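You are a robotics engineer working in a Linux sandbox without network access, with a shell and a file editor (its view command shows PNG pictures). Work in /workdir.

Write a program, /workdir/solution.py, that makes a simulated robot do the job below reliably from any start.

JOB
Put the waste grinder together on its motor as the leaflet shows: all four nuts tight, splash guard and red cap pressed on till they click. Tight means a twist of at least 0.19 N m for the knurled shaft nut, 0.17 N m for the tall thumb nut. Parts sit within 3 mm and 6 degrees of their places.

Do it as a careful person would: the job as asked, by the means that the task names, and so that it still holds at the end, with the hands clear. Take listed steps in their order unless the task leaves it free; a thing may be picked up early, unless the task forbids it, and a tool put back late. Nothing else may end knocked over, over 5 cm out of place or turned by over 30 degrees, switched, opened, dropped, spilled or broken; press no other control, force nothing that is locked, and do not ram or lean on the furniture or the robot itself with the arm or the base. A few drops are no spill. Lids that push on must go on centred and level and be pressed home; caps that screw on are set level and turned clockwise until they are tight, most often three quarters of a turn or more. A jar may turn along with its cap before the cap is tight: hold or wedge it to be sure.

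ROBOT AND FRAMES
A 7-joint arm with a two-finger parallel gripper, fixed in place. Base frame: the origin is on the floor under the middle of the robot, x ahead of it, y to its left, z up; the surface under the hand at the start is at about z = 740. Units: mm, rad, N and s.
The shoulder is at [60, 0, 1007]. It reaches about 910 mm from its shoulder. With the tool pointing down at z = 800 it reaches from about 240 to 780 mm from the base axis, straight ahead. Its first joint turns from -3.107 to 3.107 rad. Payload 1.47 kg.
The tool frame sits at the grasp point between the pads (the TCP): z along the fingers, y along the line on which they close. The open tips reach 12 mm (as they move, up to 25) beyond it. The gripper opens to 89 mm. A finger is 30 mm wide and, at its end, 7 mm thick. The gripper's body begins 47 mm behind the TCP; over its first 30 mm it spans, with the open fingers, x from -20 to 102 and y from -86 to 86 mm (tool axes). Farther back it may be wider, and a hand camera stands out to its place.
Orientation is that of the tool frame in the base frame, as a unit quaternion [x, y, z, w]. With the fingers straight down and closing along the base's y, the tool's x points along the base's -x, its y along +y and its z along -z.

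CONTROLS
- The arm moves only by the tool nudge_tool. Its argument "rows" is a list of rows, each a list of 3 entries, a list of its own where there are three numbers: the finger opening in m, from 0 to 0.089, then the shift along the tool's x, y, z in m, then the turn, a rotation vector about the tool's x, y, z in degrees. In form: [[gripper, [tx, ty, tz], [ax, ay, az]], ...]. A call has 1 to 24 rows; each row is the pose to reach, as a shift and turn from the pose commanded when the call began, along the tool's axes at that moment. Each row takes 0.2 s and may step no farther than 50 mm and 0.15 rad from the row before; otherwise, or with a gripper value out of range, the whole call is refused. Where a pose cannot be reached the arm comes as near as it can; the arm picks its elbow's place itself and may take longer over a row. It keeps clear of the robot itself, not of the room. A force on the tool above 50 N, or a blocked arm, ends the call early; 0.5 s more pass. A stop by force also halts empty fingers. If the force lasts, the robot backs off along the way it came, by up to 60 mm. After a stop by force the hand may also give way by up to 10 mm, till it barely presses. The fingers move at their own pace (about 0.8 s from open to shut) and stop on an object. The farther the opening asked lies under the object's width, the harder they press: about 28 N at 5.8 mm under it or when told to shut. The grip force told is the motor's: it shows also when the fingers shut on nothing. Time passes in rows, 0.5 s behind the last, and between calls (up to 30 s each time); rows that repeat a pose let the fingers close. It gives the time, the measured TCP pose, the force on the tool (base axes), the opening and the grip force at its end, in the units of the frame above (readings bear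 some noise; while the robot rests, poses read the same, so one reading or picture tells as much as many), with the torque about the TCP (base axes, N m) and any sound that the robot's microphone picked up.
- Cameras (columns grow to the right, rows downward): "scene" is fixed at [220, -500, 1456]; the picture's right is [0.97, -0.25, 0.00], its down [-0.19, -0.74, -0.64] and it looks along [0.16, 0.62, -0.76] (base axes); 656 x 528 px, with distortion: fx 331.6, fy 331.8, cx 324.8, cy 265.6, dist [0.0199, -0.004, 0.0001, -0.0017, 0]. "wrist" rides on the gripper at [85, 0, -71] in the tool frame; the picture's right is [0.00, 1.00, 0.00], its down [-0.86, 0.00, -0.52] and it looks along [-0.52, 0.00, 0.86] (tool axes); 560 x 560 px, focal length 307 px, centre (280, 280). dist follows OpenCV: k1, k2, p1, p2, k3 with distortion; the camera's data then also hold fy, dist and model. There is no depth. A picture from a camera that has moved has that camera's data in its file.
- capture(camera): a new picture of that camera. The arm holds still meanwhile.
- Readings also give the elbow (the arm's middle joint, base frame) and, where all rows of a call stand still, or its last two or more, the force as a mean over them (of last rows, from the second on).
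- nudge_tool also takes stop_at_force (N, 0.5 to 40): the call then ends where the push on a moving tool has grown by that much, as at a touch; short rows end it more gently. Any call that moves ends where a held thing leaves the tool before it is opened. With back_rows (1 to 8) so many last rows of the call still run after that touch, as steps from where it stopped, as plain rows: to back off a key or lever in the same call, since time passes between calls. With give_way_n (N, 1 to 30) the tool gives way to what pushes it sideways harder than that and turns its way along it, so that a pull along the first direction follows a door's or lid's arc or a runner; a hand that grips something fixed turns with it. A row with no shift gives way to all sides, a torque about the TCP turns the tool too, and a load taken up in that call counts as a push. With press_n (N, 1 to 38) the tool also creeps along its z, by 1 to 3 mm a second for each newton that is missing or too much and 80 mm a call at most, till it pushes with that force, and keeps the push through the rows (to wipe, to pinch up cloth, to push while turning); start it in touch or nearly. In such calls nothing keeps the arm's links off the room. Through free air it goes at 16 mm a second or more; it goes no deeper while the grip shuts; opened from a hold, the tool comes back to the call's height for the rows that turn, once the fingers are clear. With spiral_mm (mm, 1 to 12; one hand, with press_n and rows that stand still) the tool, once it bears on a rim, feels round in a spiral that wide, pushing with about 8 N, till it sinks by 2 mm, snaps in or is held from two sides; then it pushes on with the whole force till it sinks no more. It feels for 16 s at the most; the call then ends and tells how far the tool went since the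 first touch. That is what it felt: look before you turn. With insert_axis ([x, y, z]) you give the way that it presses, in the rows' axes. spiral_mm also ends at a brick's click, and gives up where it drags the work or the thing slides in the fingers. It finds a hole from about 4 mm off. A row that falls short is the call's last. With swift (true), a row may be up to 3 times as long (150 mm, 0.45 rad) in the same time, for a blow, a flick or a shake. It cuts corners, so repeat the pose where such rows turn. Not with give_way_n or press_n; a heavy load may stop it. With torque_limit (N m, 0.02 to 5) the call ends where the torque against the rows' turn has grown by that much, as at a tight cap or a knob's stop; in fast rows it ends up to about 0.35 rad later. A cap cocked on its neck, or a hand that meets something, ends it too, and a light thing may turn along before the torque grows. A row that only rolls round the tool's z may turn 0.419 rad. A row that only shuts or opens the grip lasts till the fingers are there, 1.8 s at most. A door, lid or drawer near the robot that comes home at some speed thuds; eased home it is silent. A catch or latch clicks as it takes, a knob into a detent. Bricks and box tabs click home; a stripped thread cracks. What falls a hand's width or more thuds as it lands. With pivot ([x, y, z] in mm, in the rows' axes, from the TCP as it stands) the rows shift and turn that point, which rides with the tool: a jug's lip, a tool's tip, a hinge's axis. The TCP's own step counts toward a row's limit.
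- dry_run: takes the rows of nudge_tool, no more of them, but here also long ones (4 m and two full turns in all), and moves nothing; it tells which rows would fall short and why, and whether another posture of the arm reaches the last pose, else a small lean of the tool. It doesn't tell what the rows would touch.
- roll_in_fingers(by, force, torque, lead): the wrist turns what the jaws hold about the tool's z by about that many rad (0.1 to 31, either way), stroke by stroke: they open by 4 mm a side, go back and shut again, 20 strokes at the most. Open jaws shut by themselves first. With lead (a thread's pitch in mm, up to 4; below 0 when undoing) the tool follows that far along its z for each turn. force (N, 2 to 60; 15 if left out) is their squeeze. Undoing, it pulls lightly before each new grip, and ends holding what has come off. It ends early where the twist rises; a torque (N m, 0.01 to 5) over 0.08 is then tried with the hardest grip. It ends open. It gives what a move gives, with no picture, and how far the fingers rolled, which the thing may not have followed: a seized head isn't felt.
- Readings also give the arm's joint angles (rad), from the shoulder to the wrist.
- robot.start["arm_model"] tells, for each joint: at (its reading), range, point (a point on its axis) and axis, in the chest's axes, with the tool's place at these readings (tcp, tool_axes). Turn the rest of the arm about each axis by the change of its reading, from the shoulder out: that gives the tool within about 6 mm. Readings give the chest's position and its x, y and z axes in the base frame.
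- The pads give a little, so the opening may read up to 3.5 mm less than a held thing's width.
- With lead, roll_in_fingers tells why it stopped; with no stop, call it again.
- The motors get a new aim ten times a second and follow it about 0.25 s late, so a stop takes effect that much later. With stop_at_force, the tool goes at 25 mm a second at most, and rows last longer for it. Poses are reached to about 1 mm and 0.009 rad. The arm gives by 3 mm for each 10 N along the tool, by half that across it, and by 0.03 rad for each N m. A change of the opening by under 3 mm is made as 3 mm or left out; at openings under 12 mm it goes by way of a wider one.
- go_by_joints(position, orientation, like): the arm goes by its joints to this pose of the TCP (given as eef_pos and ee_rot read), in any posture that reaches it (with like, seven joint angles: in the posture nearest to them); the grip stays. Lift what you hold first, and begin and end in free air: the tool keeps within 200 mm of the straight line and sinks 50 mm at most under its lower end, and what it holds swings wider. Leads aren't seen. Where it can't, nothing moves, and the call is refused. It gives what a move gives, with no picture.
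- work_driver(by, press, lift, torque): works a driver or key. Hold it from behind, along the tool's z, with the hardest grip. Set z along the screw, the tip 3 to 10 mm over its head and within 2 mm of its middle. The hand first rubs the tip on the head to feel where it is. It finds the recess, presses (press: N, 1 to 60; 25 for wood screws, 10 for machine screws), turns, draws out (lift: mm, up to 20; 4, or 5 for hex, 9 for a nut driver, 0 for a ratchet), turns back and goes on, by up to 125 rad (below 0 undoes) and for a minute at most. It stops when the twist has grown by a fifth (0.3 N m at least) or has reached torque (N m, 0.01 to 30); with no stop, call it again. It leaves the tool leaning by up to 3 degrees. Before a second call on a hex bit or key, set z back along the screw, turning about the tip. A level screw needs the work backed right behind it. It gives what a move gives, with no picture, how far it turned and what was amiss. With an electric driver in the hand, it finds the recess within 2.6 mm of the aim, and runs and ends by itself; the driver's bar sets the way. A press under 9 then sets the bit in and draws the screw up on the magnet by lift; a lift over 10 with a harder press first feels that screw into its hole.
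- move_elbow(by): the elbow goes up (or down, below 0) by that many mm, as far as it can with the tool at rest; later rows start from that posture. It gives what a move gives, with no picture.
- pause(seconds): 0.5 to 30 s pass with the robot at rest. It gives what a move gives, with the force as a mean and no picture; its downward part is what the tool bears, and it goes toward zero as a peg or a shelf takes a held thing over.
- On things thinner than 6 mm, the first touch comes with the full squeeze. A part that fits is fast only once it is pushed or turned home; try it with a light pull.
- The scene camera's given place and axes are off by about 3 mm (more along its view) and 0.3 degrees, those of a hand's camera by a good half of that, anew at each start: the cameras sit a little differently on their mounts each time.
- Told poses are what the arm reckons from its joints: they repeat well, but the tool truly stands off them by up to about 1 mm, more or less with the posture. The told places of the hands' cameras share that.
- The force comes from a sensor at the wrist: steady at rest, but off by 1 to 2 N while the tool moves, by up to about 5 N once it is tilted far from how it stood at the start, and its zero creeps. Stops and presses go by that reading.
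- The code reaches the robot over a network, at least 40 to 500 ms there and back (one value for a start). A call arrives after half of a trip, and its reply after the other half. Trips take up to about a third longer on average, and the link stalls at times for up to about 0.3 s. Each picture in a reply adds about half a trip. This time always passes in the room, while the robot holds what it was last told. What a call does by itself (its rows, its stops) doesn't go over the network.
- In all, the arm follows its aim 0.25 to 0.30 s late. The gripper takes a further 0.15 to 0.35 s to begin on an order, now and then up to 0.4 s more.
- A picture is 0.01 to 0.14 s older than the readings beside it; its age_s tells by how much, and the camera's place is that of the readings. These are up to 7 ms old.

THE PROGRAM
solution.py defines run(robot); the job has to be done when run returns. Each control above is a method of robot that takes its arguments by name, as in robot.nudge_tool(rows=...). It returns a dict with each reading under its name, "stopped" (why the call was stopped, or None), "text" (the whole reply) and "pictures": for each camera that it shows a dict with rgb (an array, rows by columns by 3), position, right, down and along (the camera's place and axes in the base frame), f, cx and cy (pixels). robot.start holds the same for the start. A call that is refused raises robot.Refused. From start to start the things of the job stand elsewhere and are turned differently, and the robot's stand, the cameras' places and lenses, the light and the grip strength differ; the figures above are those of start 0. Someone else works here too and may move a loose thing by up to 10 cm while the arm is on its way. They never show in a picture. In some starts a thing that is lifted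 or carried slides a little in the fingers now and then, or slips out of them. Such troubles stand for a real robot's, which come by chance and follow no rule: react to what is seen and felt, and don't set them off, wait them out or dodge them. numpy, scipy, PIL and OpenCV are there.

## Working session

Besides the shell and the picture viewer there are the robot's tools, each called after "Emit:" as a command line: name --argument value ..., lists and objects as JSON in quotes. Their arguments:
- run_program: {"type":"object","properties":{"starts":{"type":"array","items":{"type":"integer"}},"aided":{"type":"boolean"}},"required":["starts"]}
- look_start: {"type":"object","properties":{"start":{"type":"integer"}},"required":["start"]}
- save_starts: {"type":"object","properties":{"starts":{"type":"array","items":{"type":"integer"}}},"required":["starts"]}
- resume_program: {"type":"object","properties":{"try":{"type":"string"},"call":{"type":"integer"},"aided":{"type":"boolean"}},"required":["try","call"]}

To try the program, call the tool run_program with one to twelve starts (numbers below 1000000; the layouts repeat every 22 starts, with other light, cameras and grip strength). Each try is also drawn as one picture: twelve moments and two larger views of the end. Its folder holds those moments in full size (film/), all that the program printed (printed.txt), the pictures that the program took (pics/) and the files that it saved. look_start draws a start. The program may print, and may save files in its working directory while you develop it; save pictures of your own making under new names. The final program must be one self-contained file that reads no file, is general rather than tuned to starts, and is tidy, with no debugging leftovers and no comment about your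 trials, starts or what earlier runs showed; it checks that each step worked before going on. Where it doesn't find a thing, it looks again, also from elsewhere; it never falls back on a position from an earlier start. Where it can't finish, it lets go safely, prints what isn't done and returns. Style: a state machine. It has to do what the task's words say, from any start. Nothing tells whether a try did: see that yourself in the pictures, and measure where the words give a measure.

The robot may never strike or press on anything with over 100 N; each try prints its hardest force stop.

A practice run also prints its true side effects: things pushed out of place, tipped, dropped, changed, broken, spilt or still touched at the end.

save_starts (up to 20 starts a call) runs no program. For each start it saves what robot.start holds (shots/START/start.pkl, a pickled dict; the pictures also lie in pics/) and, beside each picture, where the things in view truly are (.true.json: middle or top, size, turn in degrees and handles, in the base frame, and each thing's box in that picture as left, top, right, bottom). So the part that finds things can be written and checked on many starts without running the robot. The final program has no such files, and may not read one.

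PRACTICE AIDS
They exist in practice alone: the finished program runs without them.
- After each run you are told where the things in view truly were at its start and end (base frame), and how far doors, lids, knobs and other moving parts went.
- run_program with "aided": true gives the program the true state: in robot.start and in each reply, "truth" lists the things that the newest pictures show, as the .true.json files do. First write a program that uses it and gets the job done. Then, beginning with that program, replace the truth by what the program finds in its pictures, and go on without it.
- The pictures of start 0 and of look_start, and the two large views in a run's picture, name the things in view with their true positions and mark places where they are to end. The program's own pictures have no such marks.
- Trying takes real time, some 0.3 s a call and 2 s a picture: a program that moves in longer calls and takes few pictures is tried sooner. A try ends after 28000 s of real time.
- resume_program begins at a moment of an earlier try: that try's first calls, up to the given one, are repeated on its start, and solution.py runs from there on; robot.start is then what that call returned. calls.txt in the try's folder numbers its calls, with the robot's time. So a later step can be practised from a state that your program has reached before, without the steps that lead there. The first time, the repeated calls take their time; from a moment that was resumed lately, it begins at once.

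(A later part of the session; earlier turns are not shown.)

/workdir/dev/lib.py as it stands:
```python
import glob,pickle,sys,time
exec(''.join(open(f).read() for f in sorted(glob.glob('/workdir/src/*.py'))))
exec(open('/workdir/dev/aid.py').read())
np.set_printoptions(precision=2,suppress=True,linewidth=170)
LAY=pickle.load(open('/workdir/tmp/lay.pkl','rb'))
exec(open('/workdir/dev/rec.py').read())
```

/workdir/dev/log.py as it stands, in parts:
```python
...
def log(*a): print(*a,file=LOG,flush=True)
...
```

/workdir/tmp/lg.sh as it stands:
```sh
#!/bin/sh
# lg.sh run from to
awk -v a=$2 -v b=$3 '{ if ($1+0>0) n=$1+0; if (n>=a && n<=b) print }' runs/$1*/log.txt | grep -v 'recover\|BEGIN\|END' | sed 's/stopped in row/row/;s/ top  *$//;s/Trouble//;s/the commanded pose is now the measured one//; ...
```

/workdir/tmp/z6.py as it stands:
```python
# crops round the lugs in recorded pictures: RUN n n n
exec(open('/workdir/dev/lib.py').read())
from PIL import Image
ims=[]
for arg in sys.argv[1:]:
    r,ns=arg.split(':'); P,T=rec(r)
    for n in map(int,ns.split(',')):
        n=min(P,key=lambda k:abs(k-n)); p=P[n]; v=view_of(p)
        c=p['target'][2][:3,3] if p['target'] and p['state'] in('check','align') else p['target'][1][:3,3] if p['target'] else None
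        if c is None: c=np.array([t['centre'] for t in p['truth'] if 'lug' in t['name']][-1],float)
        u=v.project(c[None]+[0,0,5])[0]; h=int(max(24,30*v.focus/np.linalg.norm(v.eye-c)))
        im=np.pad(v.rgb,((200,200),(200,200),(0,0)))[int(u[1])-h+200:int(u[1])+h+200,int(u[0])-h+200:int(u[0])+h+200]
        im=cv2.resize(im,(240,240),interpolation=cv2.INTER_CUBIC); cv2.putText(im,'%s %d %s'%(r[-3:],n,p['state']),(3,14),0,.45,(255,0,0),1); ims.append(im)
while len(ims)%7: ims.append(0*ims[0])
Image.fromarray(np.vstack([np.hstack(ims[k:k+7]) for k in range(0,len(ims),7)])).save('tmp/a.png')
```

View /workdir/runs/037_start125/sheet.png

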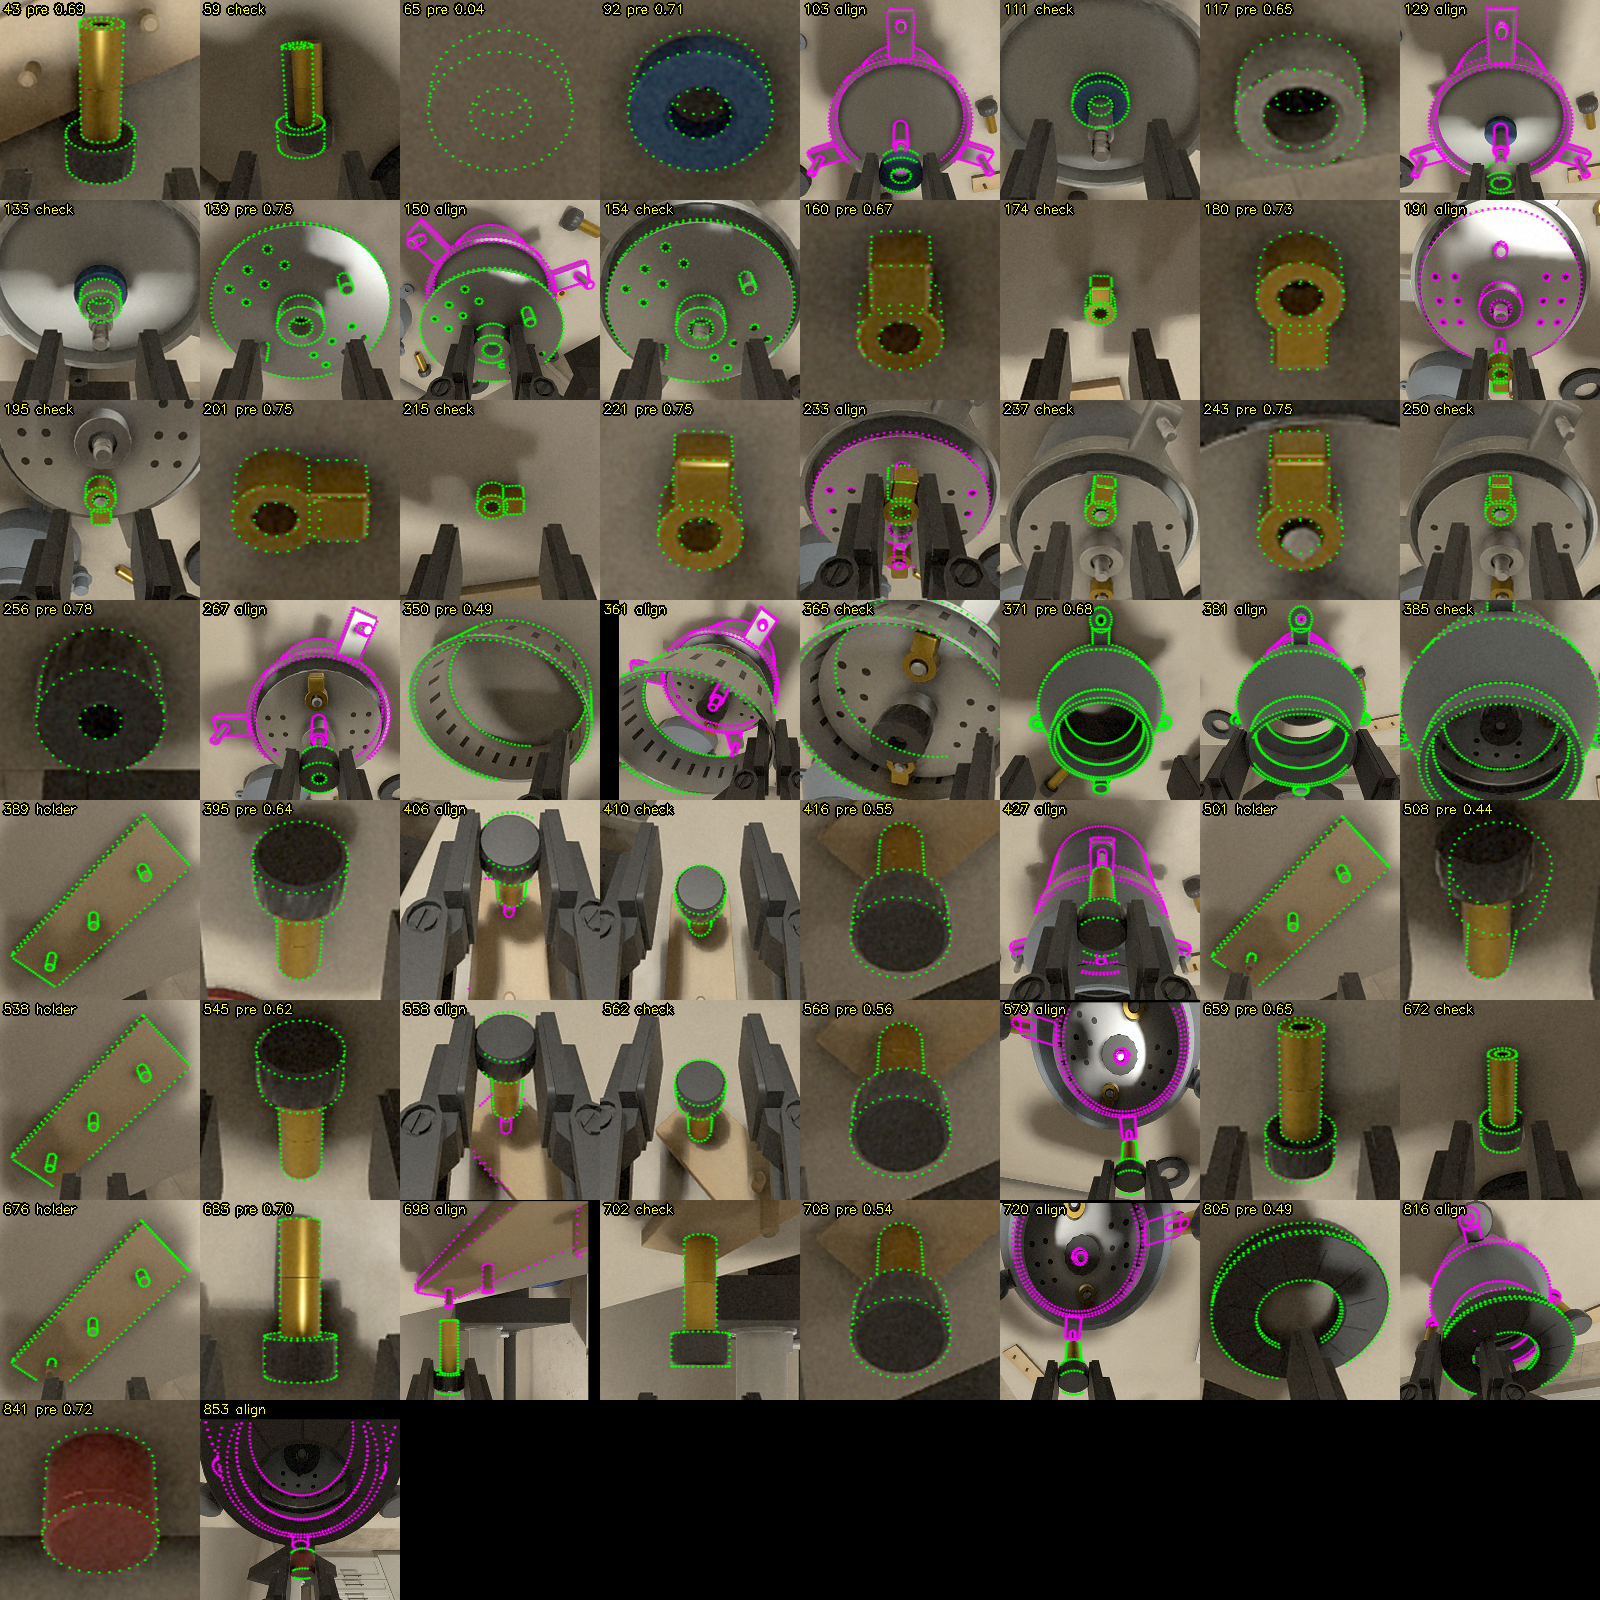

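```bash
cd /workdir && grep -h tighten runs/037_start142/log.txt runs/037_start122/log.txt runs/037_start138/log.txt | sed 's/  */ /g' | cut -c1-200; tmp/lg.sh 037_start132 100 235; echo; tmp/lg.sh 037_start132 355 400; echo;  tmp/lg.sh 037_start134 34 110; echo; tmp/lg.sh 037_start142 640 790; python3 tmp/z6.py 037_start125:506,508,519,522,545 037_start142:676,678,732,734 037_start123:38,40 037_start122:583,585,533
```

```text
 tighten 0.37 turns 6.05 range -1.4 1.4 Mz [0.03 0.02 0.12 0.2 0.17 0.18 0.23 0.26 0.4 ] F [-0.5 -0.4 -0.9] maxF 6
 tighten 0.27 turns 6.09 range -0.8 0.8 Mz [0.02 0.02 0.17 0.19 0.22 0.14 0.19 0.22 0.25 0.27 0.29] F [-0.4 -0.3 -1.1] maxF 6
 tighten 0.23 turns 6.11 range -1.4 1.4 Mz [0.01 0. 0.12 0.18 0.16 0.21 0.27 0.27 0.28 0.19 0.2 0.23 0.24] F [ 1.2 -2.9 -0.5] maxF 6
 tighten 0.31 turns 6.10 range -1.4 1.4 Mz [0.01 0. 0.14 0.16 0.22 0.21 0.22 0.25 0.25 0.32] F [-1.9 3. -1.8] maxF 7
 tighten 0.38 turns 6.13 range -1.4 1.4 Mz [0.01 0.05 0.12 0.12 0.18 0.2 0.14 0.21 0.27 0.28 0.28 0.39] F [ 0.6 0.1 -0.3] maxF 4
 tighten 0.25 turns 6.09 range -1.4 1.4 Mz [0.01 0.02 0.22 0.25 0.26 0.22 0.21 0.19 0.22 0.26] F [ 0.4 0.3 -0.2] maxF 4
 tighten 0.32 turns 6.05 range -1.4 1.4 Mz [ 0.01 -0.05 0.27 0.33] F [ 1.1 -0.2 -0.2] maxF 8
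 tighten 0.31 turns 6.10 range -1.4 1.4 Mz [0.01 0.01 0.11 0.15 0.17 0.2 0.2 0.24 0.18 0.23 0.25 0.32] F [ 0.9 -0.4 -0.1] maxF 5
 tighten 0.31 turns 6.08 range -1.4 1.4 Mz [-0.01 0.01 0.16 0.15 0.15 0.09 0.16 0.22 0.19 0.26 0.28 0.26 0.3 ] F [-0.7 -0.1 -0.2] maxF 3
 tighten 0.30 turns 6.09 range -1.4 1.4 Mz [-0.01 -0.03 0.09 0.09 0.13 0.16 0.25 0.22 0.29] F [-0.4 0. -0.1] maxF 3
 tighten 0.25 turns 6.13 range -1.4 1.4 Mz [0. 0.04 0.09 0.09 0.14 0.15 0.16 0.22 0.2 0.21 0.18 0.18 0.19 0.21 0.25] F [ 0.5 -3.9 2.1] maxF 4
 tighten 0.34 turns 6.09 range -1.4 1.4 Mz [ 0. -0.02 0.1 0.11 0.13 0.22 0.22 0.21 0.26 0.34] F [-0.2 -0.8 0.2] maxF 3
 102 check 0.73/61 [-0.2 0.1 0 ] 
 103 plan == plate -> motor cost 4.8 lean 0 j7 0.3 
 103 approach 0.74/314 off 0.0 top thu31 
 109 grip open 25.2 sq 27.6 
 119 align | base 0.58/387 [0.1 -0.4 0 ] 
 121 seat n1 over -0.1 dxy [0.1 0.3] F [0.3 -0.1 -2. ] 
 124 check 0.70/304 [-0.4 -0.6 -0.2] 
 125 plan == lug -> plate cost 8.4 lean 0 j7 -0.1 
 125 approach 0.70/86 off 0.7 top thu30 lug34 
 131 grip open 15.8 sq 28.0 
 > 136 heard: thud | row 6: the held thing left the tool; 
 134 carry TROUBLE ('stopped while lifting: row 6: the held thing left the tool; ') open 0.0 sq 23.0 F [0.2 -0.3 0.1]
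 motor 0.62 fits 1 [0 0 0] 1s
 138 survey hop67 rin51 gua67 hol67 thu66 thu63 thu61 cap71 sha75 lug73 lug70 lack [] (8s)
 156 examine lug was tilt 0 views 4 best 0.69 | lug 0.69 tilt 0 mouth 0.12 0.01 
 172 plan == lug -> plate cost 8.4 lean 0 j7 -0.4 
 172 approach 0.72/86 off 1.0 top lug25 
 178 grip open 15.8 sq 28.0 
 184 align | base 0.64/184 [1.3 -0.2 -0.3] 
 186 seat n1 over -1.2 dxy [-0.8 -0.4] F [0.2 -0.3 1.3] 
 189 check 0.74/77 [-0.4 -0.4 -3.5] 
 190 plan == lug -> plate cost 14.9 lean 0 j7 -1.4 
 190 approach 0.68/71 off 0.3 
 196 grip open 15.8 sq 27.7 
 199 swivel 
 202 check 0.71/71 [-0.8 -0.9 -0.8] 
 203 plan == lug -> table cost 9.1 lean -20 j7 -0.3 h10 
 203 approach 0.74/95 off 1.2 top lug38 lug35 
 209 grip open 15.8 sq 27.6 
 218 align 
 219 seat n1 over 0.3 dxy [0.1 0.6] F [0.1 0.1 0.8] 
 222 check 0.69/94 [0.3 3.7 -2.2] 
 223 plan == lug -> plate cost 8.6 lean 0 j7 1.1 
 223 approach 0.76/84 off 0.9 top lug29 
 229 grip open 15.8 sq 27.5 

 357 check 0.71/204 [0.7 -0.7 0 ] 
 358 plan == hopper -> motor cost 2.3 lean 0 j7 0.2 
 358 approach 0.65/849 off 0.1 
 364 grip open 79.9 sq 27.3 
 > 368 row 3: the held thing left the tool; 
 367 carry TROUBLE ('stopped on the way: row 3: the held thing left the tool; ') open 36.0 sq 2.0 F [0.3 -0.1 0.7]
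 > 369 row 1: the held thing left the tool; 
 motor 0.60 fits 1 [0 0 0] 1s
 369 survey gua67 hol67 thu66 thu63 thu61 cap71 hop69 lack [] (11s)
 389 plan == hopper -> motor cost 2.3 lean 0 j7 0.2 
 389 approach 0.66/851 off 0.1 
 394 grip open 79.9 sq 27.8 
 400 align | base 0.62/152 [0 0 0.5] 

 34 plan == seal -> motor cost 5.5 lean 0 j7 -1.3 
 34 approach 0.70/97 off 1.8 
 39 grip open 28.1 sq 6.9 
 48 align | base 0.58/592 [-0.1 0 0. ] 
 > 50 row 2: the held thing left the tool; 
 50 seat TROUBLE ('the seal is not in the fingers') open 25.4 sq 0.0 F [0.4 0.1 0.2]
 motor 0.63 fits 1 [0 0 0] 1s
 51 survey hop69 pla70 rin59 gua65 hol65 thu64 thu63 thu63 cap73 sha71 spa77 lug67 lug66 sea64 lack [] (10s)
 70 plan == seal -> motor cost 8.7 lean 0 j7 0.1 
 70 approach 0.66/76 off 2.0 top thu39 
 75 grip open 28.9 sq 9.3 
 > 78 row 3: the held thing left the tool; 
 78 carry TROUBLE ('stopped while lifting: row 3: the held thing left the tool; ') open 25.4 sq 0.0 F [0.4 0.5 0.3]
 motor 0.66 fits 1 [0 0 0] 1s
 79 survey hop69 pla70 rin59 gua65 hol65 thu64 thu63 thu63 cap73 sha71 spa77 lug67 lug66 sea61 lack [] (10s)
 97 plan == seal -> motor cost 8.8 lean 0 j7 -0.7 
 97 approach 0.63/74 off 2.0 top thu37 
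 102 grip open 30.0 sq 11.1 
 108 align | base 0.52/518 [0 0.3 0.3] 
 > 112 the tool went since the first touch: [-0.2, 0.1, -32.9] | row 2: it sank and bears again, or is held from two sides; 
 110 seat n5 over -1.6 dxy [-1.2 0.4] F [-0.1 -0.4 0.2] 

 646 plan == thumb nut -> table cost -3.3 lean -9 j7 2.2 (5s)
 646 approach 0.57/268 off 2.2 
 652 grip open 24.5 sq 27.5 
 660 align 
 661 seat n1 over -0.0 dxy [0 0.4] F [-1.1 0.1 -0.4] 
 664 check 0.56/134 [-0.1 -1.2 0.1] 
 665 plan == thumb nut -> holder cost 8.2 lean -7 j7 -2.3 
 665 size_up 0.67/213 [0 0 0] 
 670 approach 0.63/199 off 10.6 
 677 grip open 24.5 sq 27.8 
 > 682 row 1: the held thing left the tool; 
 680 carry TROUBLE ('stopped while lifting: row 1: the held thing left the tool; ') open 0.0 sq 19.3 F [-0.4 0 -1.2]
 motor 0.56 fits 1 [0 0. 0] 2s
 684 survey gua63 hol63 cap66 thu71 lack [] (9s)
 703 plan == thumb nut -> holder cost 10.3 lean 28 j7 1.8 
 703 size_up 0.68/221 [0 0 0] 
 707 approach 0.68/183 off 11.9 top thu37 
 714 grip open 24.8 sq 28.0 
 722 align | base 0.54/220 [0.4 -1.7 -0.9] 
 724 seat n1 over -0.1 dxy [-0.2 0.7] F [-1.9 -0.1 0.1] 
 727 check 0.77/104 [-0.5 0 0 ] 
 728 plan == thumb nut -> motor cost 3.2 lean 0 j7 0.0 
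 728 approach 0.52/92 off 1.1 
 734 grip open 24.8 sq 28.2 
 > 740 row 4: the held thing left the tool; 
 737 carry TROUBLE ('stopped on the way: row 4: the held thing left the tool; ') open 0.0 sq 18.9 F [-0.9 0.2 -1.2]
 motor 0.60 fits 1 [0 0. 0] 1s
 742 survey gua63 hol63 cap66 thu60 lack [] (9s)
 761 plan == thumb nut -> motor cost 3.2 lean 0 j7 -0.4 
 761 approach 0.57/92 off 1.2 
 766 grip open 24.8 sq 27.3 
 775 align | base 0.71/30 [0 -1.9 0.6] 
 > 779 the tool went since the first touch: [-2.4, -5.0, -1.4] | row 2: it sank and bears again, or is held from two sides; 
 777 seat n5 over -2.0 dxy [-5.6 -0.1] F [-2.8 -1. 1.3] 
 > 839 row 6: the torque grew by the amount asked; 
 tighten 0.31 turns 6.10 range -1.4 1.4 Mz [0.01 0 0.14 0.16 0.22 0.21 0.22 0.25 0.25 0.32] F [-1.9 3. -1.8] maxF 7Traceback (most recent call last):
  File "/workdir/tmp/z6.py", line 10, in <module>
    if c is None: c=np.array([t['centre'] for t in p['truth'] if 'lug' in t['name']][-1],float)
                                                   ~^^^^^^^^^
TypeError: 'NoneType' object is not iterable
```

View /workdir/tmp/a.png

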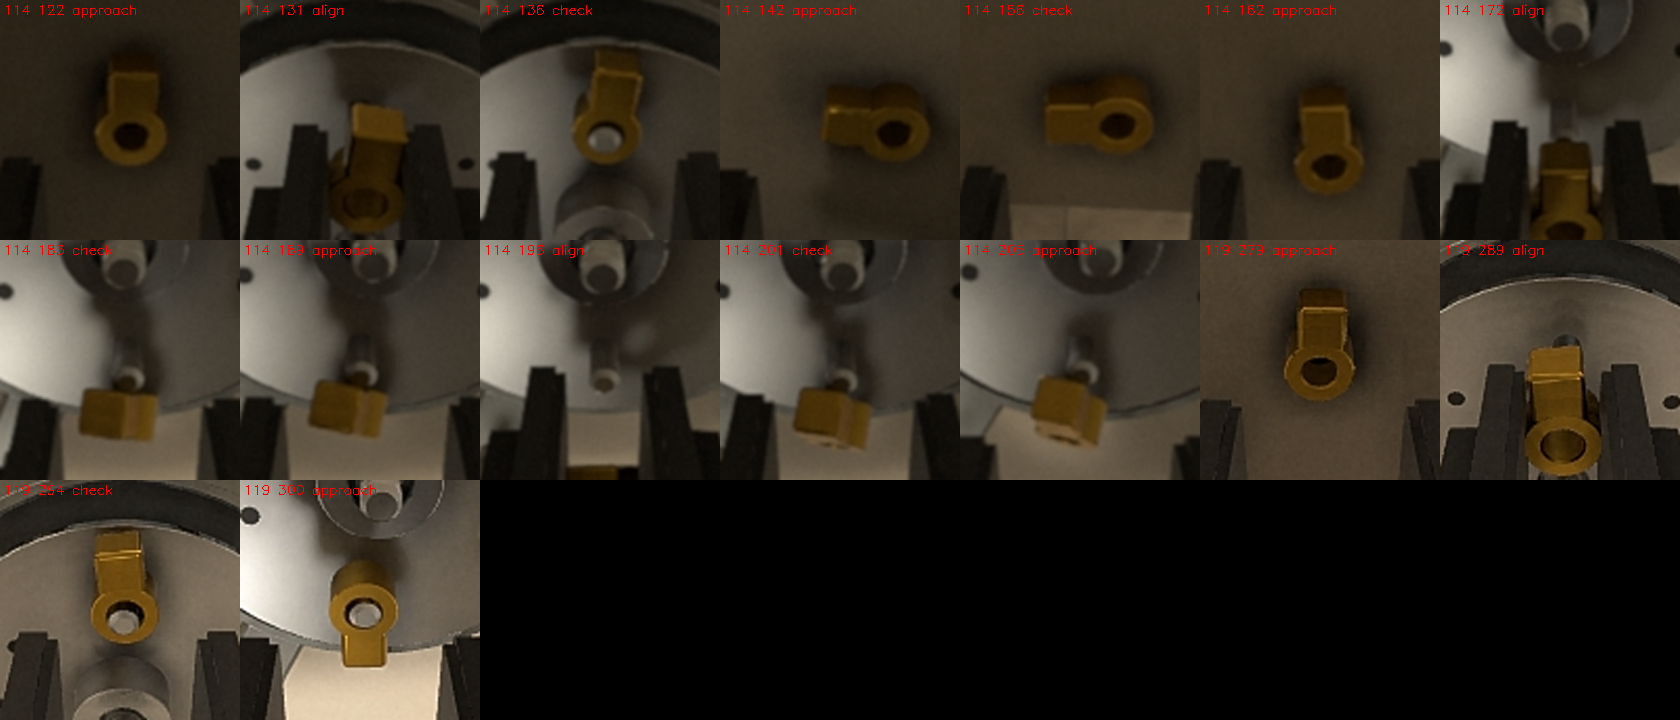

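```bash
cd /workdir && for r in runs/03[67]_*; do echo -n "${r#runs/03?_start} "; awk '/plan +== /{k=$4" "$5" "$6" "$7} /align/{ if (k ~ /thumb nut -> motor|guard|cap/) {s=$0; sub(/.*base +/,"",s); printf " %s %s", substr(k,1,1), s} } /seat +n/{ if (k ~ /thumb nut -> motor|guard|cap/) {s=$0; sub(/.*dxy +/,"",s); sub(/F.*/,"",s); printf "%s%s|", $3, s} } END{print ""}' $r/log.txt | sed 's/  */ /g;s/\[ /[/g;s/ \]/]/g;s/ |/|/g;s/\[[^]]*\] n/n/g'; done; python3 tmp/z6.py 037_start125:506,508,545 037_start142:674,676,713 037_start123:36,38 037_start122:583,533
```

```text
121  t 0.62/74 n1[0.2 -0.1]| t 0.63/235 n1[0.3 -0.6]| t 0.66/30 n1[0. 0.4]| g 0.68/382 n1[-0.1 0.]| c 0.27/158 n1[-0.2 0.6]|
124  t 0.67/255 n1[0.3 -0.4]| t 0.65/228 n1[-0.1 -0.6]| t 0.68/32 n1[0.3 -0.1]| g 0.74/377 n1[-0.3 0.4]| c 0.37/110 n1[1.4 -0.3]|
126  t 0.60/273 n1[0.1 0.8]| t 0.55/229 n1[-1.1 -0.1]| t 0.61/28 n1[1. 0.5]| g 0.73/322 n1[0.4 -0.2]| c 0.43/117 n2[-1.1 0.7]|
127  t 0.58/271 n1[0.4 0.2]| t 0.60/34 n1[0.2 0.7]| t 0.61/34 n1[1. -0.5]| g 0.73/308 n2[0.5 0.]| c 0.35/165 n1[-0.5 0.5]|
130  t 0.69/267 n5[-2.6 0.9]| t 0.59/27 n1[0.5 -1.8]| t 0.49/29 n1[1.2 2.1]| g 0.81/309 n1[0.9 -0.]| c 0.43/102 n1[0.1 -0.7]|
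133  t 0.69/71 n1[0.3 0.9]| t 0.58/44 n1[1.8 0.4]| t 0.66/31 n1[0.3 -0.8]| g 0.70/372 n1[0.6 0.2]| c 0.31/149 n2[-0.9 0.6]|
135  t 0.63/272 n1[0.1 0.1]| t 0.66/263 n1[0.6 0.]| t 0.70/28 n1[0.4 -0.1]| g 0.77/335 n1[0.5 -0.2]| c 0.27/146 n1[0.1 1.9]|
136  t 0.63/276 n1[0.5 -0.]| t 0.66/256 n1[-0. 0.7]| t 0.71/27 n1[0.3 -0.2]| g 0.77/322 n1[-0.2 0.4]| c 0.38/175 n2[1. 0.9]|
137  t 0.66/73 n1[0.3 -0.6]| t 0.67/29 n1[-0.9 -0.5]| t 0.78/31 n1[0.5 -1.]| g 0.68/392 n1[0.1 0.5]| c 0.43/103 n1[-0.5 0.2]|
139  t 0.65/281 n1[0.5 0.2]| t 0.60/226 n1[0.5 0.]| t 0.72/31 n1[0.6 -0.1]| g 0.77/335 n1[0.5 0.4]| c 0.44/120 n2[0.4 -0.3]|
141  t 0.61/251 n2[0.3 -1.3]| t 0.59/261 n1[-0.7 0.5]| t 0.67/29 n1[0.7 -0.5]| g 0.76/319 n1[0.2 0.6]| c 0.30/98 n1[-1.8 0.1]|
143  t 0.72/58 n1[0.5 -0.1]| t 0.68/268 n1[0.6 1.]| t 0.70/27 n1[-0. 0.4]| g 0.74/386 n1[0.1 -0.]| c 0.36/168 n5[-1.3 0.5]|
122  t 0.62/274 n1[0.1 0.2]| t 0.62/245 n1[0.3 0.9]| t 0.60/32 n1[0.2 -0.7]| g 0.82/302 n1[-0.5 0.6]| c 0.28/131 n2[-0.9 0.2]|
123  t 0.59/266 n1[0.2 -0.4]| t 0.71/28 n1[0.7 0.4]| t 0.54/32 n1[0. 0.]| g 0.72/324 n1[0.4 -0.1]| c 0.29/168 n1[-0.2 0.4]|
125  t 0.75/280 n1[-0.1 -0.2]| t 0.77/24 n1[0.1 0.6]| t 0.78/27 n1[0.3 -0.2]| g 0.81/314 n1[0.3 0.1]| c 0.57/122 n2[-1. -0.1]|
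128  t 0.70/253 n1[0.7 -0.5]| t 0.63/251 n1[0.3 1.1]| t 0.79/30 n1[0.2 0.1]| g 0.74/342 n1[0.6 0.8]| c 0.43/163 n1[-0.6 0.6]|
129  t 0.66/268 n1[0.4 -0.5]| t 0.73/32 n1[0.5 -0.4]| t 0.75/26 n1[0.3 -0.4]| g 0.74/322 n1[-0. -0.1]| c 0.39/159 n5[-0.2 1.3]|
131  t 0.68/277 n1[0.1 -0.3]| t 0.68/230 n1[0. 0.7]| t 0.81/24 n1[-0.2 -0.3]| g 0.81/321 n1[0.3 -0.]| c 0.29/153 n2[-0.4 1.1]|
132  t 0.66/260 n1[0.5 -0.3]| t 0.63/250 n2[0.5 -0.2]| t 0.59/29 n5[3.1 -3.3]| g 0.77/324 n2[0.6 -0.2]| c 0.31/166 n1[0.6 -0.2]|
134  t 0.66/274 n1[0.6 0.2]| t 0.74/31 n1[0.3 0.2]| t 0.75/27 n5[0.5 -1.1]| g 0.75/330 n2[0.5 -0.1]| c 0.34/173 n1[-0.3 0.8]|
138  t 0.58/268 n1[0.5 0.4]| t 0.63/29 n1[-0.2 -1.9]| t 0.57/33 n5[-0. -1.2]| g 0.71/323 n1[0.6 -0.1]| c 0.30/139 n1[0.8 0.9]|
140  t 0.59/277 n5[-1. -0.6]| t 0.61/43 n1[0.4 -0.4]| t 0.61/29 n1[-0.6 -0.5]| g 0.72/306 n2[-0.2 -0.4]| c 0.31/169 n1[0.3 0.4]|
142  t 0.65/279 n1[0.2 -0.7]| t 0.66/32 n1[0.5 -0.2]| t 0.71/30 n5[-5.6 -0.1]| g 0.64/419 n2[-0.4 -0.4]| c 0.61/77 n1[-0.8 0.3]|
155  t 0.63/69 n1[0.7 2.]| t 0.65/237 n1[-0. 0.2]| t 0.71/32 n1[-0.2 -0.4]| g 0.71/394 n1[0.2 0.5]| c 0.36/170 n1[-0.6 -0.1]|
```

```bash
cd /workdir && python3 - <<'E'
import glob,re,numpy as np
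R=[]
for f in sorted(glob.glob('runs/03[13567]_*/log.txt')):
    kind=None
    for l in open(f):
        if 'plan' in l and '==' in l: kind=l.split('==')[1].split('->')[0].strip()
        if 'tighten' in l:
            m=re.search(r'tighten (\S+) turns (\S+).*Mz \[(.*?)\]',l); z=np.array(m[3].split(),float)
            R.append((kind,float(m[1]),float(m[2]),z,f[5:17]))
for k in ('shaft nut','thumb nut'):
    X=[r for r in R if r[0]==k]; print(k,len(X),'final',np.percentile([r[1] for r in X],[0,2,10,50,90,100]),'turns',np.percentile([r[2] for r in X],[0,2,10,50,90,100]))
    for r in sorted(X,key=lambda r:r[1])[:9]: print('  ',r[4],r[1],r[2],r[3][2:])
    # mean curve aligned at the end
    for j in range(1,12): 
        v=[r[3][1+j] for r in X if len(r[3])>1+j]; print(j,len(v),round(np.mean(v),3),round(np.std(v),3),end=' | ')
    print()
E
```

```text
shaft nut 57 final [0.29 0.29 0.3  0.33 0.39 0.43] turns [6.03   6.0312 6.05   6.08   6.134  6.29  ]
   031_start66/ 0.29 6.11 [0.16 0.17 0.2  0.25 0.25 0.19 0.16 0.13 0.12 0.17 0.28 0.31]
   035_start118 0.29 6.1 [0.2  0.19 0.23 0.27 0.32]
   036_start130 0.29 6.11 [0.1  0.1  0.12 0.15 0.14 0.14 0.18 0.11 0.1  0.17 0.21 0.25 0.27]
   031_start73/ 0.3 6.08 [0.15 0.18 0.1  0.1  0.13 0.22 0.23 0.24 0.29]
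   033_start104 0.3 6.03 [0.13 0.11 0.11 0.17 0.28]
   033_start88/ 0.3 6.23 [0.22 0.3 ]
   033_start96/ 0.3 6.28 [0.11 0.08 0.12 0.11 0.07 0.06 0.09 0.1  0.25]
   033_start99/ 0.3 6.07 [0.17 0.14 0.16 0.2  0.15 0.15 0.18 0.19 0.32]
   035_start112 0.3 6.1 [0.06 0.11 0.11 0.13 0.17 0.19 0.14 0.14 0.1  0.15 0.19 0.3 ]
1 57 0.126 0.045 | 2 57 0.13 0.042 | 3 56 0.141 0.042 | 4 56 0.164 0.046 | 5 56 0.18 0.052 | 6 53 0.198 0.06 | 7 50 0.223 0.083 | 8 42 0.209 0.079 | 9 36 0.205 0.082 | 10 28 0.22 0.072 | 11 24 0.244 0.064 | 
thumb nut 164 final [0.22  0.25  0.27  0.29  0.327 0.35 ] turns [5.96   6.0252 6.05   6.08   6.12   6.15  ]
   033_start108 0.22 6.11 [0.12 0.13 0.14 0.19 0.22 0.25 0.22 0.2  0.19 0.17 0.21]
   031_start84/ 0.23 6.1 [0.21 0.26 0.25 0.21 0.19 0.19 0.23 0.24]
   037_start142 0.23 6.11 [0.12 0.18 0.16 0.21 0.27 0.27 0.28 0.19 0.2  0.23 0.24]
   031_start76/ 0.25 6.1 [0.16 0.25 0.24 0.23 0.22 0.2  0.19 0.24 0.26]
   037_start122 0.25 6.09 [0.22 0.25 0.26 0.22 0.21 0.19 0.22 0.26]
   037_start138 0.25 6.13 [0.09 0.09 0.14 0.15 0.16 0.22 0.2  0.21 0.18 0.18 0.19 0.21 0.25]
   031_start66/ 0.27 6.09 [0.17 0.21 0.2  0.25 0.25 0.29]
   031_start67/ 0.27 6.04 [0.16 0.13 0.16 0.25 0.21 0.17 0.27]
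   031_start68/ 0.27 6.06 [0.23 0.23 0.23 0.26]
1 164 0.154 0.051 | 2 161 0.177 0.06 | 3 150 0.193 0.051 | 4 136 0.209 0.047 | 5 128 0.224 0.055 | 6 102 0.23 0.048 | 7 85 0.239 0.048 | 8 64 0.235 0.05 | 9 49 0.229 0.058 | 10 36 0.231 0.055 | 11 26 0.239 0.051 | 
```

View /workdir/tmp/a.png

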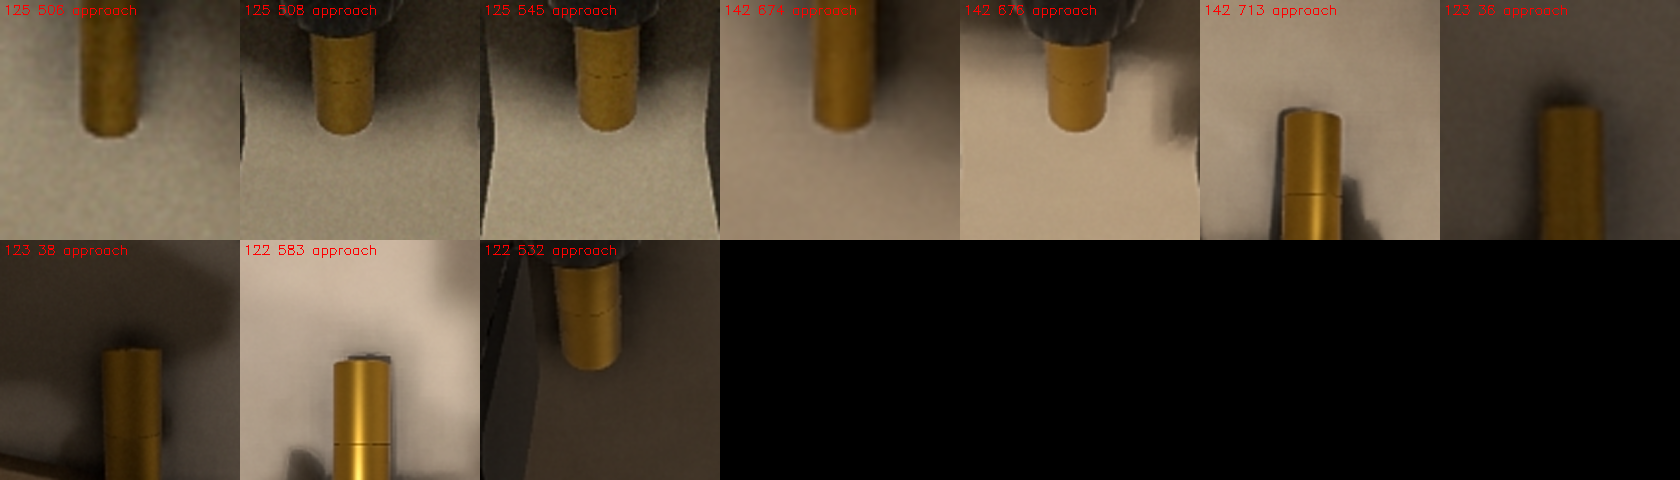

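```bash
cd /workdir && ls runs | head -40 | tr '\n' ' '; echo; grep -l -i 'torque' runs/0[012]*/printed.txt | head -20; for f in $(grep -l -i 'torque' runs/0[01]*/printed.txt | head -6); do echo "== $f"; wc -l $f; tail -45 $f | cut -c1-170; done
```

```text
002_start1 004_start0 005_start0 008_start0 009_start8 010_start0 010_start1 010_start10 010_start2 010_start3 010_start4 010_start5 010_start6 010_start7 010_start8 010_start9 011_start0 012_start0 013_start0 014_start0 015_start0 016_start0 017_start0 018_start0 019_start0 020_start0 021_start22 021_start23 021_start24 021_start25 021_start26 021_start27 021_start28 021_start29 021_start30 021_start31 021_start32 022_start27 022_start31 022_start33 
```

```bash
cd /workdir && for d in runs/01[1-9]* runs/020*; do echo "== $d $(ls $d | tr '\n' ' ') $(wc -l < $d/printed.txt) $(wc -l < $d/calls.txt)"; done; grep -l -i 'undo\|breakaway\|loosen' runs/01[1-9]*/* runs/020*/* 2>/dev/null; for d in runs/01[3-5]*; do echo == $d; tail -32 $d/printed.txt | cut -c1-150; done
```

```text
== runs/011_start0 calls.txt film film.png log.txt pics printed.txt solution.py  0 46
== runs/012_start0 calls.txt film film.png log.txt pics printed.txt sheet.png solution.py  0 128
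== runs/013_start0 calls.txt film film.png log.txt pics printed.txt solution.py  0 187
== runs/014_start0 calls.txt film film.png log.txt pics printed.txt solution.py  0 143
== runs/015_start0 calls.txt film film.png log.txt pics printed.txt solution.py  0 199
== runs/016_start0 calls.txt film film.png log.txt pics printed.txt solution.py  0 258
== runs/017_start0 calls.txt film film.png log.txt pics printed.txt solution.py  17 271
== runs/018_start0 calls.txt film film.png log.txt pics printed.txt sheet.png solution.py  9 313
== runs/019_start0 calls.txt film film.png log.txt pics printed.txt sheet.png solution.py  0 467
== runs/020_start0 calls.txt film film.png log.txt printed.txt solution.py  0 481
== runs/013_start0
== runs/014_start0
== runs/015_start0
```

```bash
cd /workdir && for d in runs/013* runs/014* runs/015*; do echo == $d; wc -l $d/log.txt; tail -34 $d/log.txt | sed 's/  */ /g' | cut -c1-150; done; grep -n 'torque grew\|tighten\|plan ' runs/037_start138/log.txt | cut -c1-110 | tail -12
```

```text
== runs/013_start0
15 runs/013_start0/log.txt
[-0.02 -0.05 0.13 2.25 0.01 0.94 -1.45]
 2 turn dz -2.70 j7 0.64 F [-0.7 -0.2 2.8] M [-0.01 0.12 0.02] open 25.2 grip 28.4 err [ 0. 0. 0. -0. 0. 0.]
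 6 turn dz -5.10 j7 0.65 F [-0.5 -0.2 2.8] M [0.02 0.09 0.02] open 25.2 grip 27.8 err [ 0. -0. 0. -0. -0. -0.]
 10 turn dz -7.50 j7 0.64 F [-2.4 1.7 2.7] M [0.02 0.1 0. ] open 25.2 grip 27.6 err [-0. -0. 0. 0. -0. 0.]
 14 turn dz -8.80 j7 0.65 F [-1.8 2.4 2.9] M [0.09 0.29 0.02] open 25.2 grip 27.3 err [-0. 0. 0. 0. 0. 0.]
 18 turn dz -9.30 j7 0.66 F [-3.3 2. 2. ] M [0.16 0.28 0.01] open 25.2 grip 28.2 err [-0. 0. -0. -0. 0. 0.]
 22 turn dz -10.40 j7 0.64 F [-6.2 4.8 1.4] M [0.37 0.27 0.01] open 25.2 grip 27.6 err [-0. 0. -0. -0. 0. -0.]
 26 turn dz -10.20 j7 0.64 F [-11.1 7.4 1.6] M [0.27 0.28 0.01] open 25.2 grip 28.4 err [-0. -0. 0. -0. -0. -0.]
 30 turn dz -8.40 j7 0.65 F [-11.9 8.4 1.2] M [0.25 0.5 0.01] open 25.2 grip 27.8 err [ 0. 0. -0. 0. -0. 0.]
 34 turn dz -6.10 j7 0.66 F [-11.1 7.8 2.2] M [0.08 0.47 0.03] open 25.2 grip 28.1 err [ 0. -0. 0. -0. 0. 0.]
 38 turn dz -6.00 j7 0.65 F [-11. 8.9 1.2] M [ 0.18 0.47 -0.02] open 25.2 grip 28.3 err [-0. -0. 0. -0. -0. -0.]
 42 turn dz -3.80 j7 0.65 F [-9.8 8.6 1.7] M [0.09 0.39 0.01] open 25.2 grip 27.7 err [ 0. -0. -0. -0. 0. 0.]
 46 turn dz -2.20 j7 0.65 F [-9.3 8.2 1.1] M [0.06 0.39 0.01] open 25.2 grip 27.8 err [ 0. -0. -0. -0. 0. 0.]
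 50 turn dz 0.10 j7 0.65 F [-9.2 8.6 1.1] M [0.22 0.35 0.01] open 25.2 grip 27.4 err [-0. 0. 0. -0. 0. -0.]
 54 turn dz 1.50 j7 0.65 F [-9.4 8.6 2.5] M [0.09 0.35 0.02] open 25.2 grip 27.9 err [ 0. 0. 0. -0. -0. -0.]
== runs/014_start0
37 runs/014_start0/log.txt
 [([493.0, 50.0, 870.0], 91.0, 0), ([493.0, 50.0, 893.0], -135.0, 0), ([507.0, 50.0, 814.0], -90.0, 0)]
 > 2 fingers rolled: 6.283 | strokes: 3
 2 turn dz -2.20 j7 1.70 t 240.2 F [ 0.6 -0.1 0.3] M [ 0.03 0.08 -0.01] open 38.4 grip 0.0 err [ -0.51 -0.9 2.2 -1.27 0.01 180.01]
 [([493.0, 50.0, 870.0], 91.0, 0), ([493.0, 50.0, 892.0], -135.0, 0), ([507.0, 50.0, 814.0], -90.0, 0)]
 > 3 fingers rolled: 6.283 | strokes: 3
 3 turn dz -3.40 j7 1.70 t 268.7 F [ 0.3 -0.1 0.1] M [ 0. 0.04 -0.01] open 38.4 grip 0.0 err [ -0.51 -0.71 3.4 -1.28 -1.27 179.84]
 [([493.0, 50.0, 870.0], 91.0, 0), ([493.0, 50.0, 890.0], -135.0, 0), ([507.0, 50.0, 814.0], -90.0, 0)]
 > 4 fingers rolled: 6.283 | strokes: 3
 4 turn dz -5.10 j7 1.70 t 297.8 F [ 0.7 -0.3 0.2] M [ 0.05 0.09 -0.01] open 38.4 grip 0.1 err [ 0.09 -0.72 5.1 -1.02 -2.03 179.67]
 [([493.0, 50.0, 870.0], 91.0, 0), ([493.0, 50.0, 889.0], -135.0, 0), ([507.0, 50.0, 814.0], -90.0, 0)]
 > 5 fingers rolled: 6.283 | strokes: 3
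 5 turn dz -6.70 j7 1.70 t 326.2 F [ 0.6 -0.1 0. ] M [ 0.01 0.1 -0.01] open 38.4 grip 0.1 err [ -0.2 -0.42 6.7 -1.28 -2.53 179.34]
 [([493.0, 50.0, 870.0], 91.0, 0), ([493.0, 50.0, 888.0], -135.0, 0), ([507.0, 50.0, 814.0], -90.0, 0)]
 > 6 fingers rolled: 6.283 | strokes: 3
 6 turn dz -7.90 j7 1.69 t 354.5 F [ 0.9 -0.2 0. ] M [ 0.03 0.12 -0.01] open 38.4 grip 0.0 err [ -1.11 -0.61 7.9 -1.53 -3.29 179.16]
 [([493.0, 50.0, 870.0], 91.0, 0), ([493.0, 50.0, 887.0], -135.0, 0), ([507.0, 50.0, 814.0], -90.0, 0)]
 > 7 fingers rolled: 4.049 | strokes: 4 | stopped: the twist at the wrist rose to the torque asked for
 7 turn dz -8.80 j7 -0.15 t 388.9 F [ 0.7 -0.1 0. ] M [ 0.02 0.11 -0.02] open 38.4 grip 0.1 err [ 0.2 -0.33 8.8 1.35 -2.2 73.75]
 [([493.0, 50.0, 870.0], 91.0, 0), ([493.0, 50.0, 886.0], -29.0, 0), ([507.0, 50.0, 814.0], -90.0, 0)]
t: 388.9
eef_pos: [493.5, 49.9, 907.0]
ee_rot: [0.99, 0.137, -0.019, 0.005]
contact_force: [0.7, -0.1, 0.0]
mean force: [0.79, -0.07, 0.07]
moment: [0.02, 0.11, -0.02]
opening: 38.4
grasp_force: 0.1
joint angles: [0.045, -0.01, 0.075, 2.227, -0.012, 0.962, -0.148]
elbow: [109.0, 6.0, 1301.1]
chest position: [0.1, 0.1, 1007.1]
chest axes: [[1.0, 0.0, 0.0], [0.0, 1.0, 0.0], [0.0, 0.0, 1.0]]
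fingers rolled: 4.049
strokes: 4
stopped: the twist at the wrist rose to the torque asked for
== runs/015_start0
33 runs/015_start0/log.txt
 2 turn dz -1.10 j7 1.55 t 195.6 F [ 0.3 -0.1 0.1] M [0.01 0.04 0. ] open 25.2 grip 27.4 err [ 0.12 -0.24 0. -0.02 0.31 0.08]
 6 turn dz -1.90 j7 1.55 t 203.6 F [-0.2 -2.4 0.6] M [-0.02 0.11 0. ] open 25.7 grip 28.1 err [ 0.64 -0.37 0.21 0. -0.01 0.08]
 10 turn dz -2.50 j7 1.55 t 211.3 F [ 0.3 -0.3 0.3] M [-0.01 0.06 -0.01] open 25.9 grip 28.6 err [ 0.63 -0.28 0.21 0. -0.01 0.08]
 14 turn dz -3.20 j7 1.55 t 219.5 F [ 3. -1.8 0.5] M [-0.03 0.1 0.01] open 25.7 grip 27.5 err [ 0.52 -0.19 0.31 0.16 -0. 0.41]
 18 turn dz -3.70 j7 1.55 t 227.5 F [ 2.7 -2. 0.3] M [-0.04 0.12 0.01] open 25.2 grip 28.3 err [ 0.93 -0.24 0.22 -0.09 0.06 0.33]
 22 turn dz -4.10 j7 1.55 t 235.2 F [ 2.6 -2.7 0.2] M [0.05 0.11 0.01] open 25.7 grip 27.7 err [ 1.14 -0.31 0.02 -0.16 -0.02 0.33]
 26 turn dz -4.60 j7 1.55 t 243.0 F [ 2.6 -2.2 0.4] M [-0.05 0.11 0.02] open 25.9 grip 27.9 err [ 0.63 -0.27 -0.08 -0.26 0.21 0.08]
 30 turn dz -5.20 j7 1.56 t 251.3 F [ 3. -2.4 0.2] M [-0.03 0.09 0.01] open 25.7 grip 28.0 err [ 0.72 -0.16 -0.08 0.15 0.16 0.41]
 34 turn dz -5.80 j7 1.55 t 258.9 F [ 3.4 -1.4 0.2] M [-0.01 0.07 0.02] open 25.2 grip 27.9 err [ 1.42 -0.17 -0.07 0.14 0.32 0.25]
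 38 turn dz -6.40 j7 1.56 t 267.2 F [ 2.5 -2.1 0.1] M [0.01 0.12 0.01] open 25.9 grip 27.8 err [ 0.52 -0.19 -0.07 -0.25 0.05 0.41]
 42 turn dz -6.70 j7 1.55 t 274.8 F [ 2.7 -2.3 -0.1] M [0.02 0.08 0.02] open 25.9 grip 27.6 err [ 0.73 -0.26 -0.37 0.08 0.07 0.33]
 46 turn dz -7.10 j7 1.55 t 283.1 F [ 2.5 -2.4 0.3] M [ 0.03 0.09 -0.01] open 25.2 grip 27.9 err [ 0.84 -0.35 -0.56 0.14 0.32 0.08]
 50 turn dz -7.90 j7 1.55 t 290.5 F [ 5.1 -2.7 0. ] M [-0.06 0.19 0. ] open 25.7 grip 27.6 err [ 1.01 -0.12 -0.36 0.16 -0. 0.41]
 > 54 stopped in row 7: the torque grew by the amount asked; the commanded pose is now the measured one
 54 turn dz -8.30 j7 0.20 t 297.6 F [-0.6 0. 0.4] M [ 0.08 0.15 -0.1 ] open 25.9 grip 27.8 err [-0. 0. 0. -0. 0. -0.]
 [([493.0, 50.0, 870.0], 91.0, 0), ([493.0, 50.0, 886.0], 55.0, 0), ([507.0, 50.0, 814.0], -90.0, 0)]
x0 1.6523394229364916 39
 1 turned 0.020 [0.01 0.09 0.08] [-2.2 0.3 0.8]
 2 turned 0.048 [-0.05 0.17 0.05] [-1.9 0.5 0.7]
 3 turned 0.082 [0.13 0.11 0.06] [-2. 0.1 0.9]
 4 turned 0.106 [0.09 0.21 0.05] [-2.2 0.2 0.8]
 5 turned 0.141 [0.08 0.13 0.1 ] [-2.2 0. 0.9]
 6 turned 0.171 [0.1 0.18 0.12] [ 0.6 0.2 -0.2]
 7 turned 0.201 [0.01 0.14 0.09] [ 0.7 -0.1 -0.3]
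 8 turned 0.225 [0.08 0.11 0.15] [ 0.7 0. -0.3]
 9 turned 0.260 [0. 0.15 0.15] [ 0.8 0. -0.1]
 10 turned 0.292 [0.14 0.1 0.07] [ 0.9 -0.6 -0.1]
 11 turned 0.321 [0.03 0.09 0.07] [ 0.8 -0.1 -0.1]
 12 turned 0.348 [0.09 0.09 0.03] [ 0.6 -0.2 -0.2]
 13 turned 0.381 [0.03 0.09 0.09] [ 0.7 -0.6 -0.2]
 14 turned 0.409 [0.08 0.11 0.04] [ 0.6 -0.5 0.3]
 15 turned 0.444 [-0.05 0.11 0.12] [0.6 0. 0. ]
 [([493.0, 50.0, 870.0], 84.0, 0), ([493.0, 50.0, 886.0], 41.0, 0), ([507.0, 50.0, 814.0], -90.0, 0)]
70:      > 375 stopped in row 6: the torque grew by the amount asked; 
71:     tighten 0.30 turns 6.09 range -1.4 1.4 Mz [-0.01 -0.03  0.09  0.09  0.13  0.16  0.25  0.22  0.29] F [-
72: 388 plan     == thumb nut -> holder cost 8.6 lean 0 j7 2.6   
79: 413 plan     == thumb nut -> motor cost 3.2 lean 0 j7 -0.0   
84:      > 488 stopped in row 6: the torque grew by the amount asked; 
85:     tighten 0.25 turns 6.13 range -1.4 1.4 Mz [0.   0.04 0.09 0.09 0.14 0.15 0.16 0.22 0.2  0.21 0.18 0.18
86: 507 plan     == thumb nut -> holder cost 11.3 lean 36 j7 -2.9   
97: 534 plan     == thumb nut -> motor cost 3.1 lean 0 j7 -0.0   
103:      > 614 stopped in row 6: the torque grew by the amount asked; 
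104:     tighten 0.34 turns 6.09 range -1.4 1.4 Mz [ 0.   -0.02  0.1   0.11  0.13  0.22  0.22  0.21  0.26  0.3
105: 628 plan     == guard -> hopper cost 3.2 lean 0 j7 0.1   
113: 661 plan     == cap -> hopper cost 3.0 lean 0 j7 -0.1   
```

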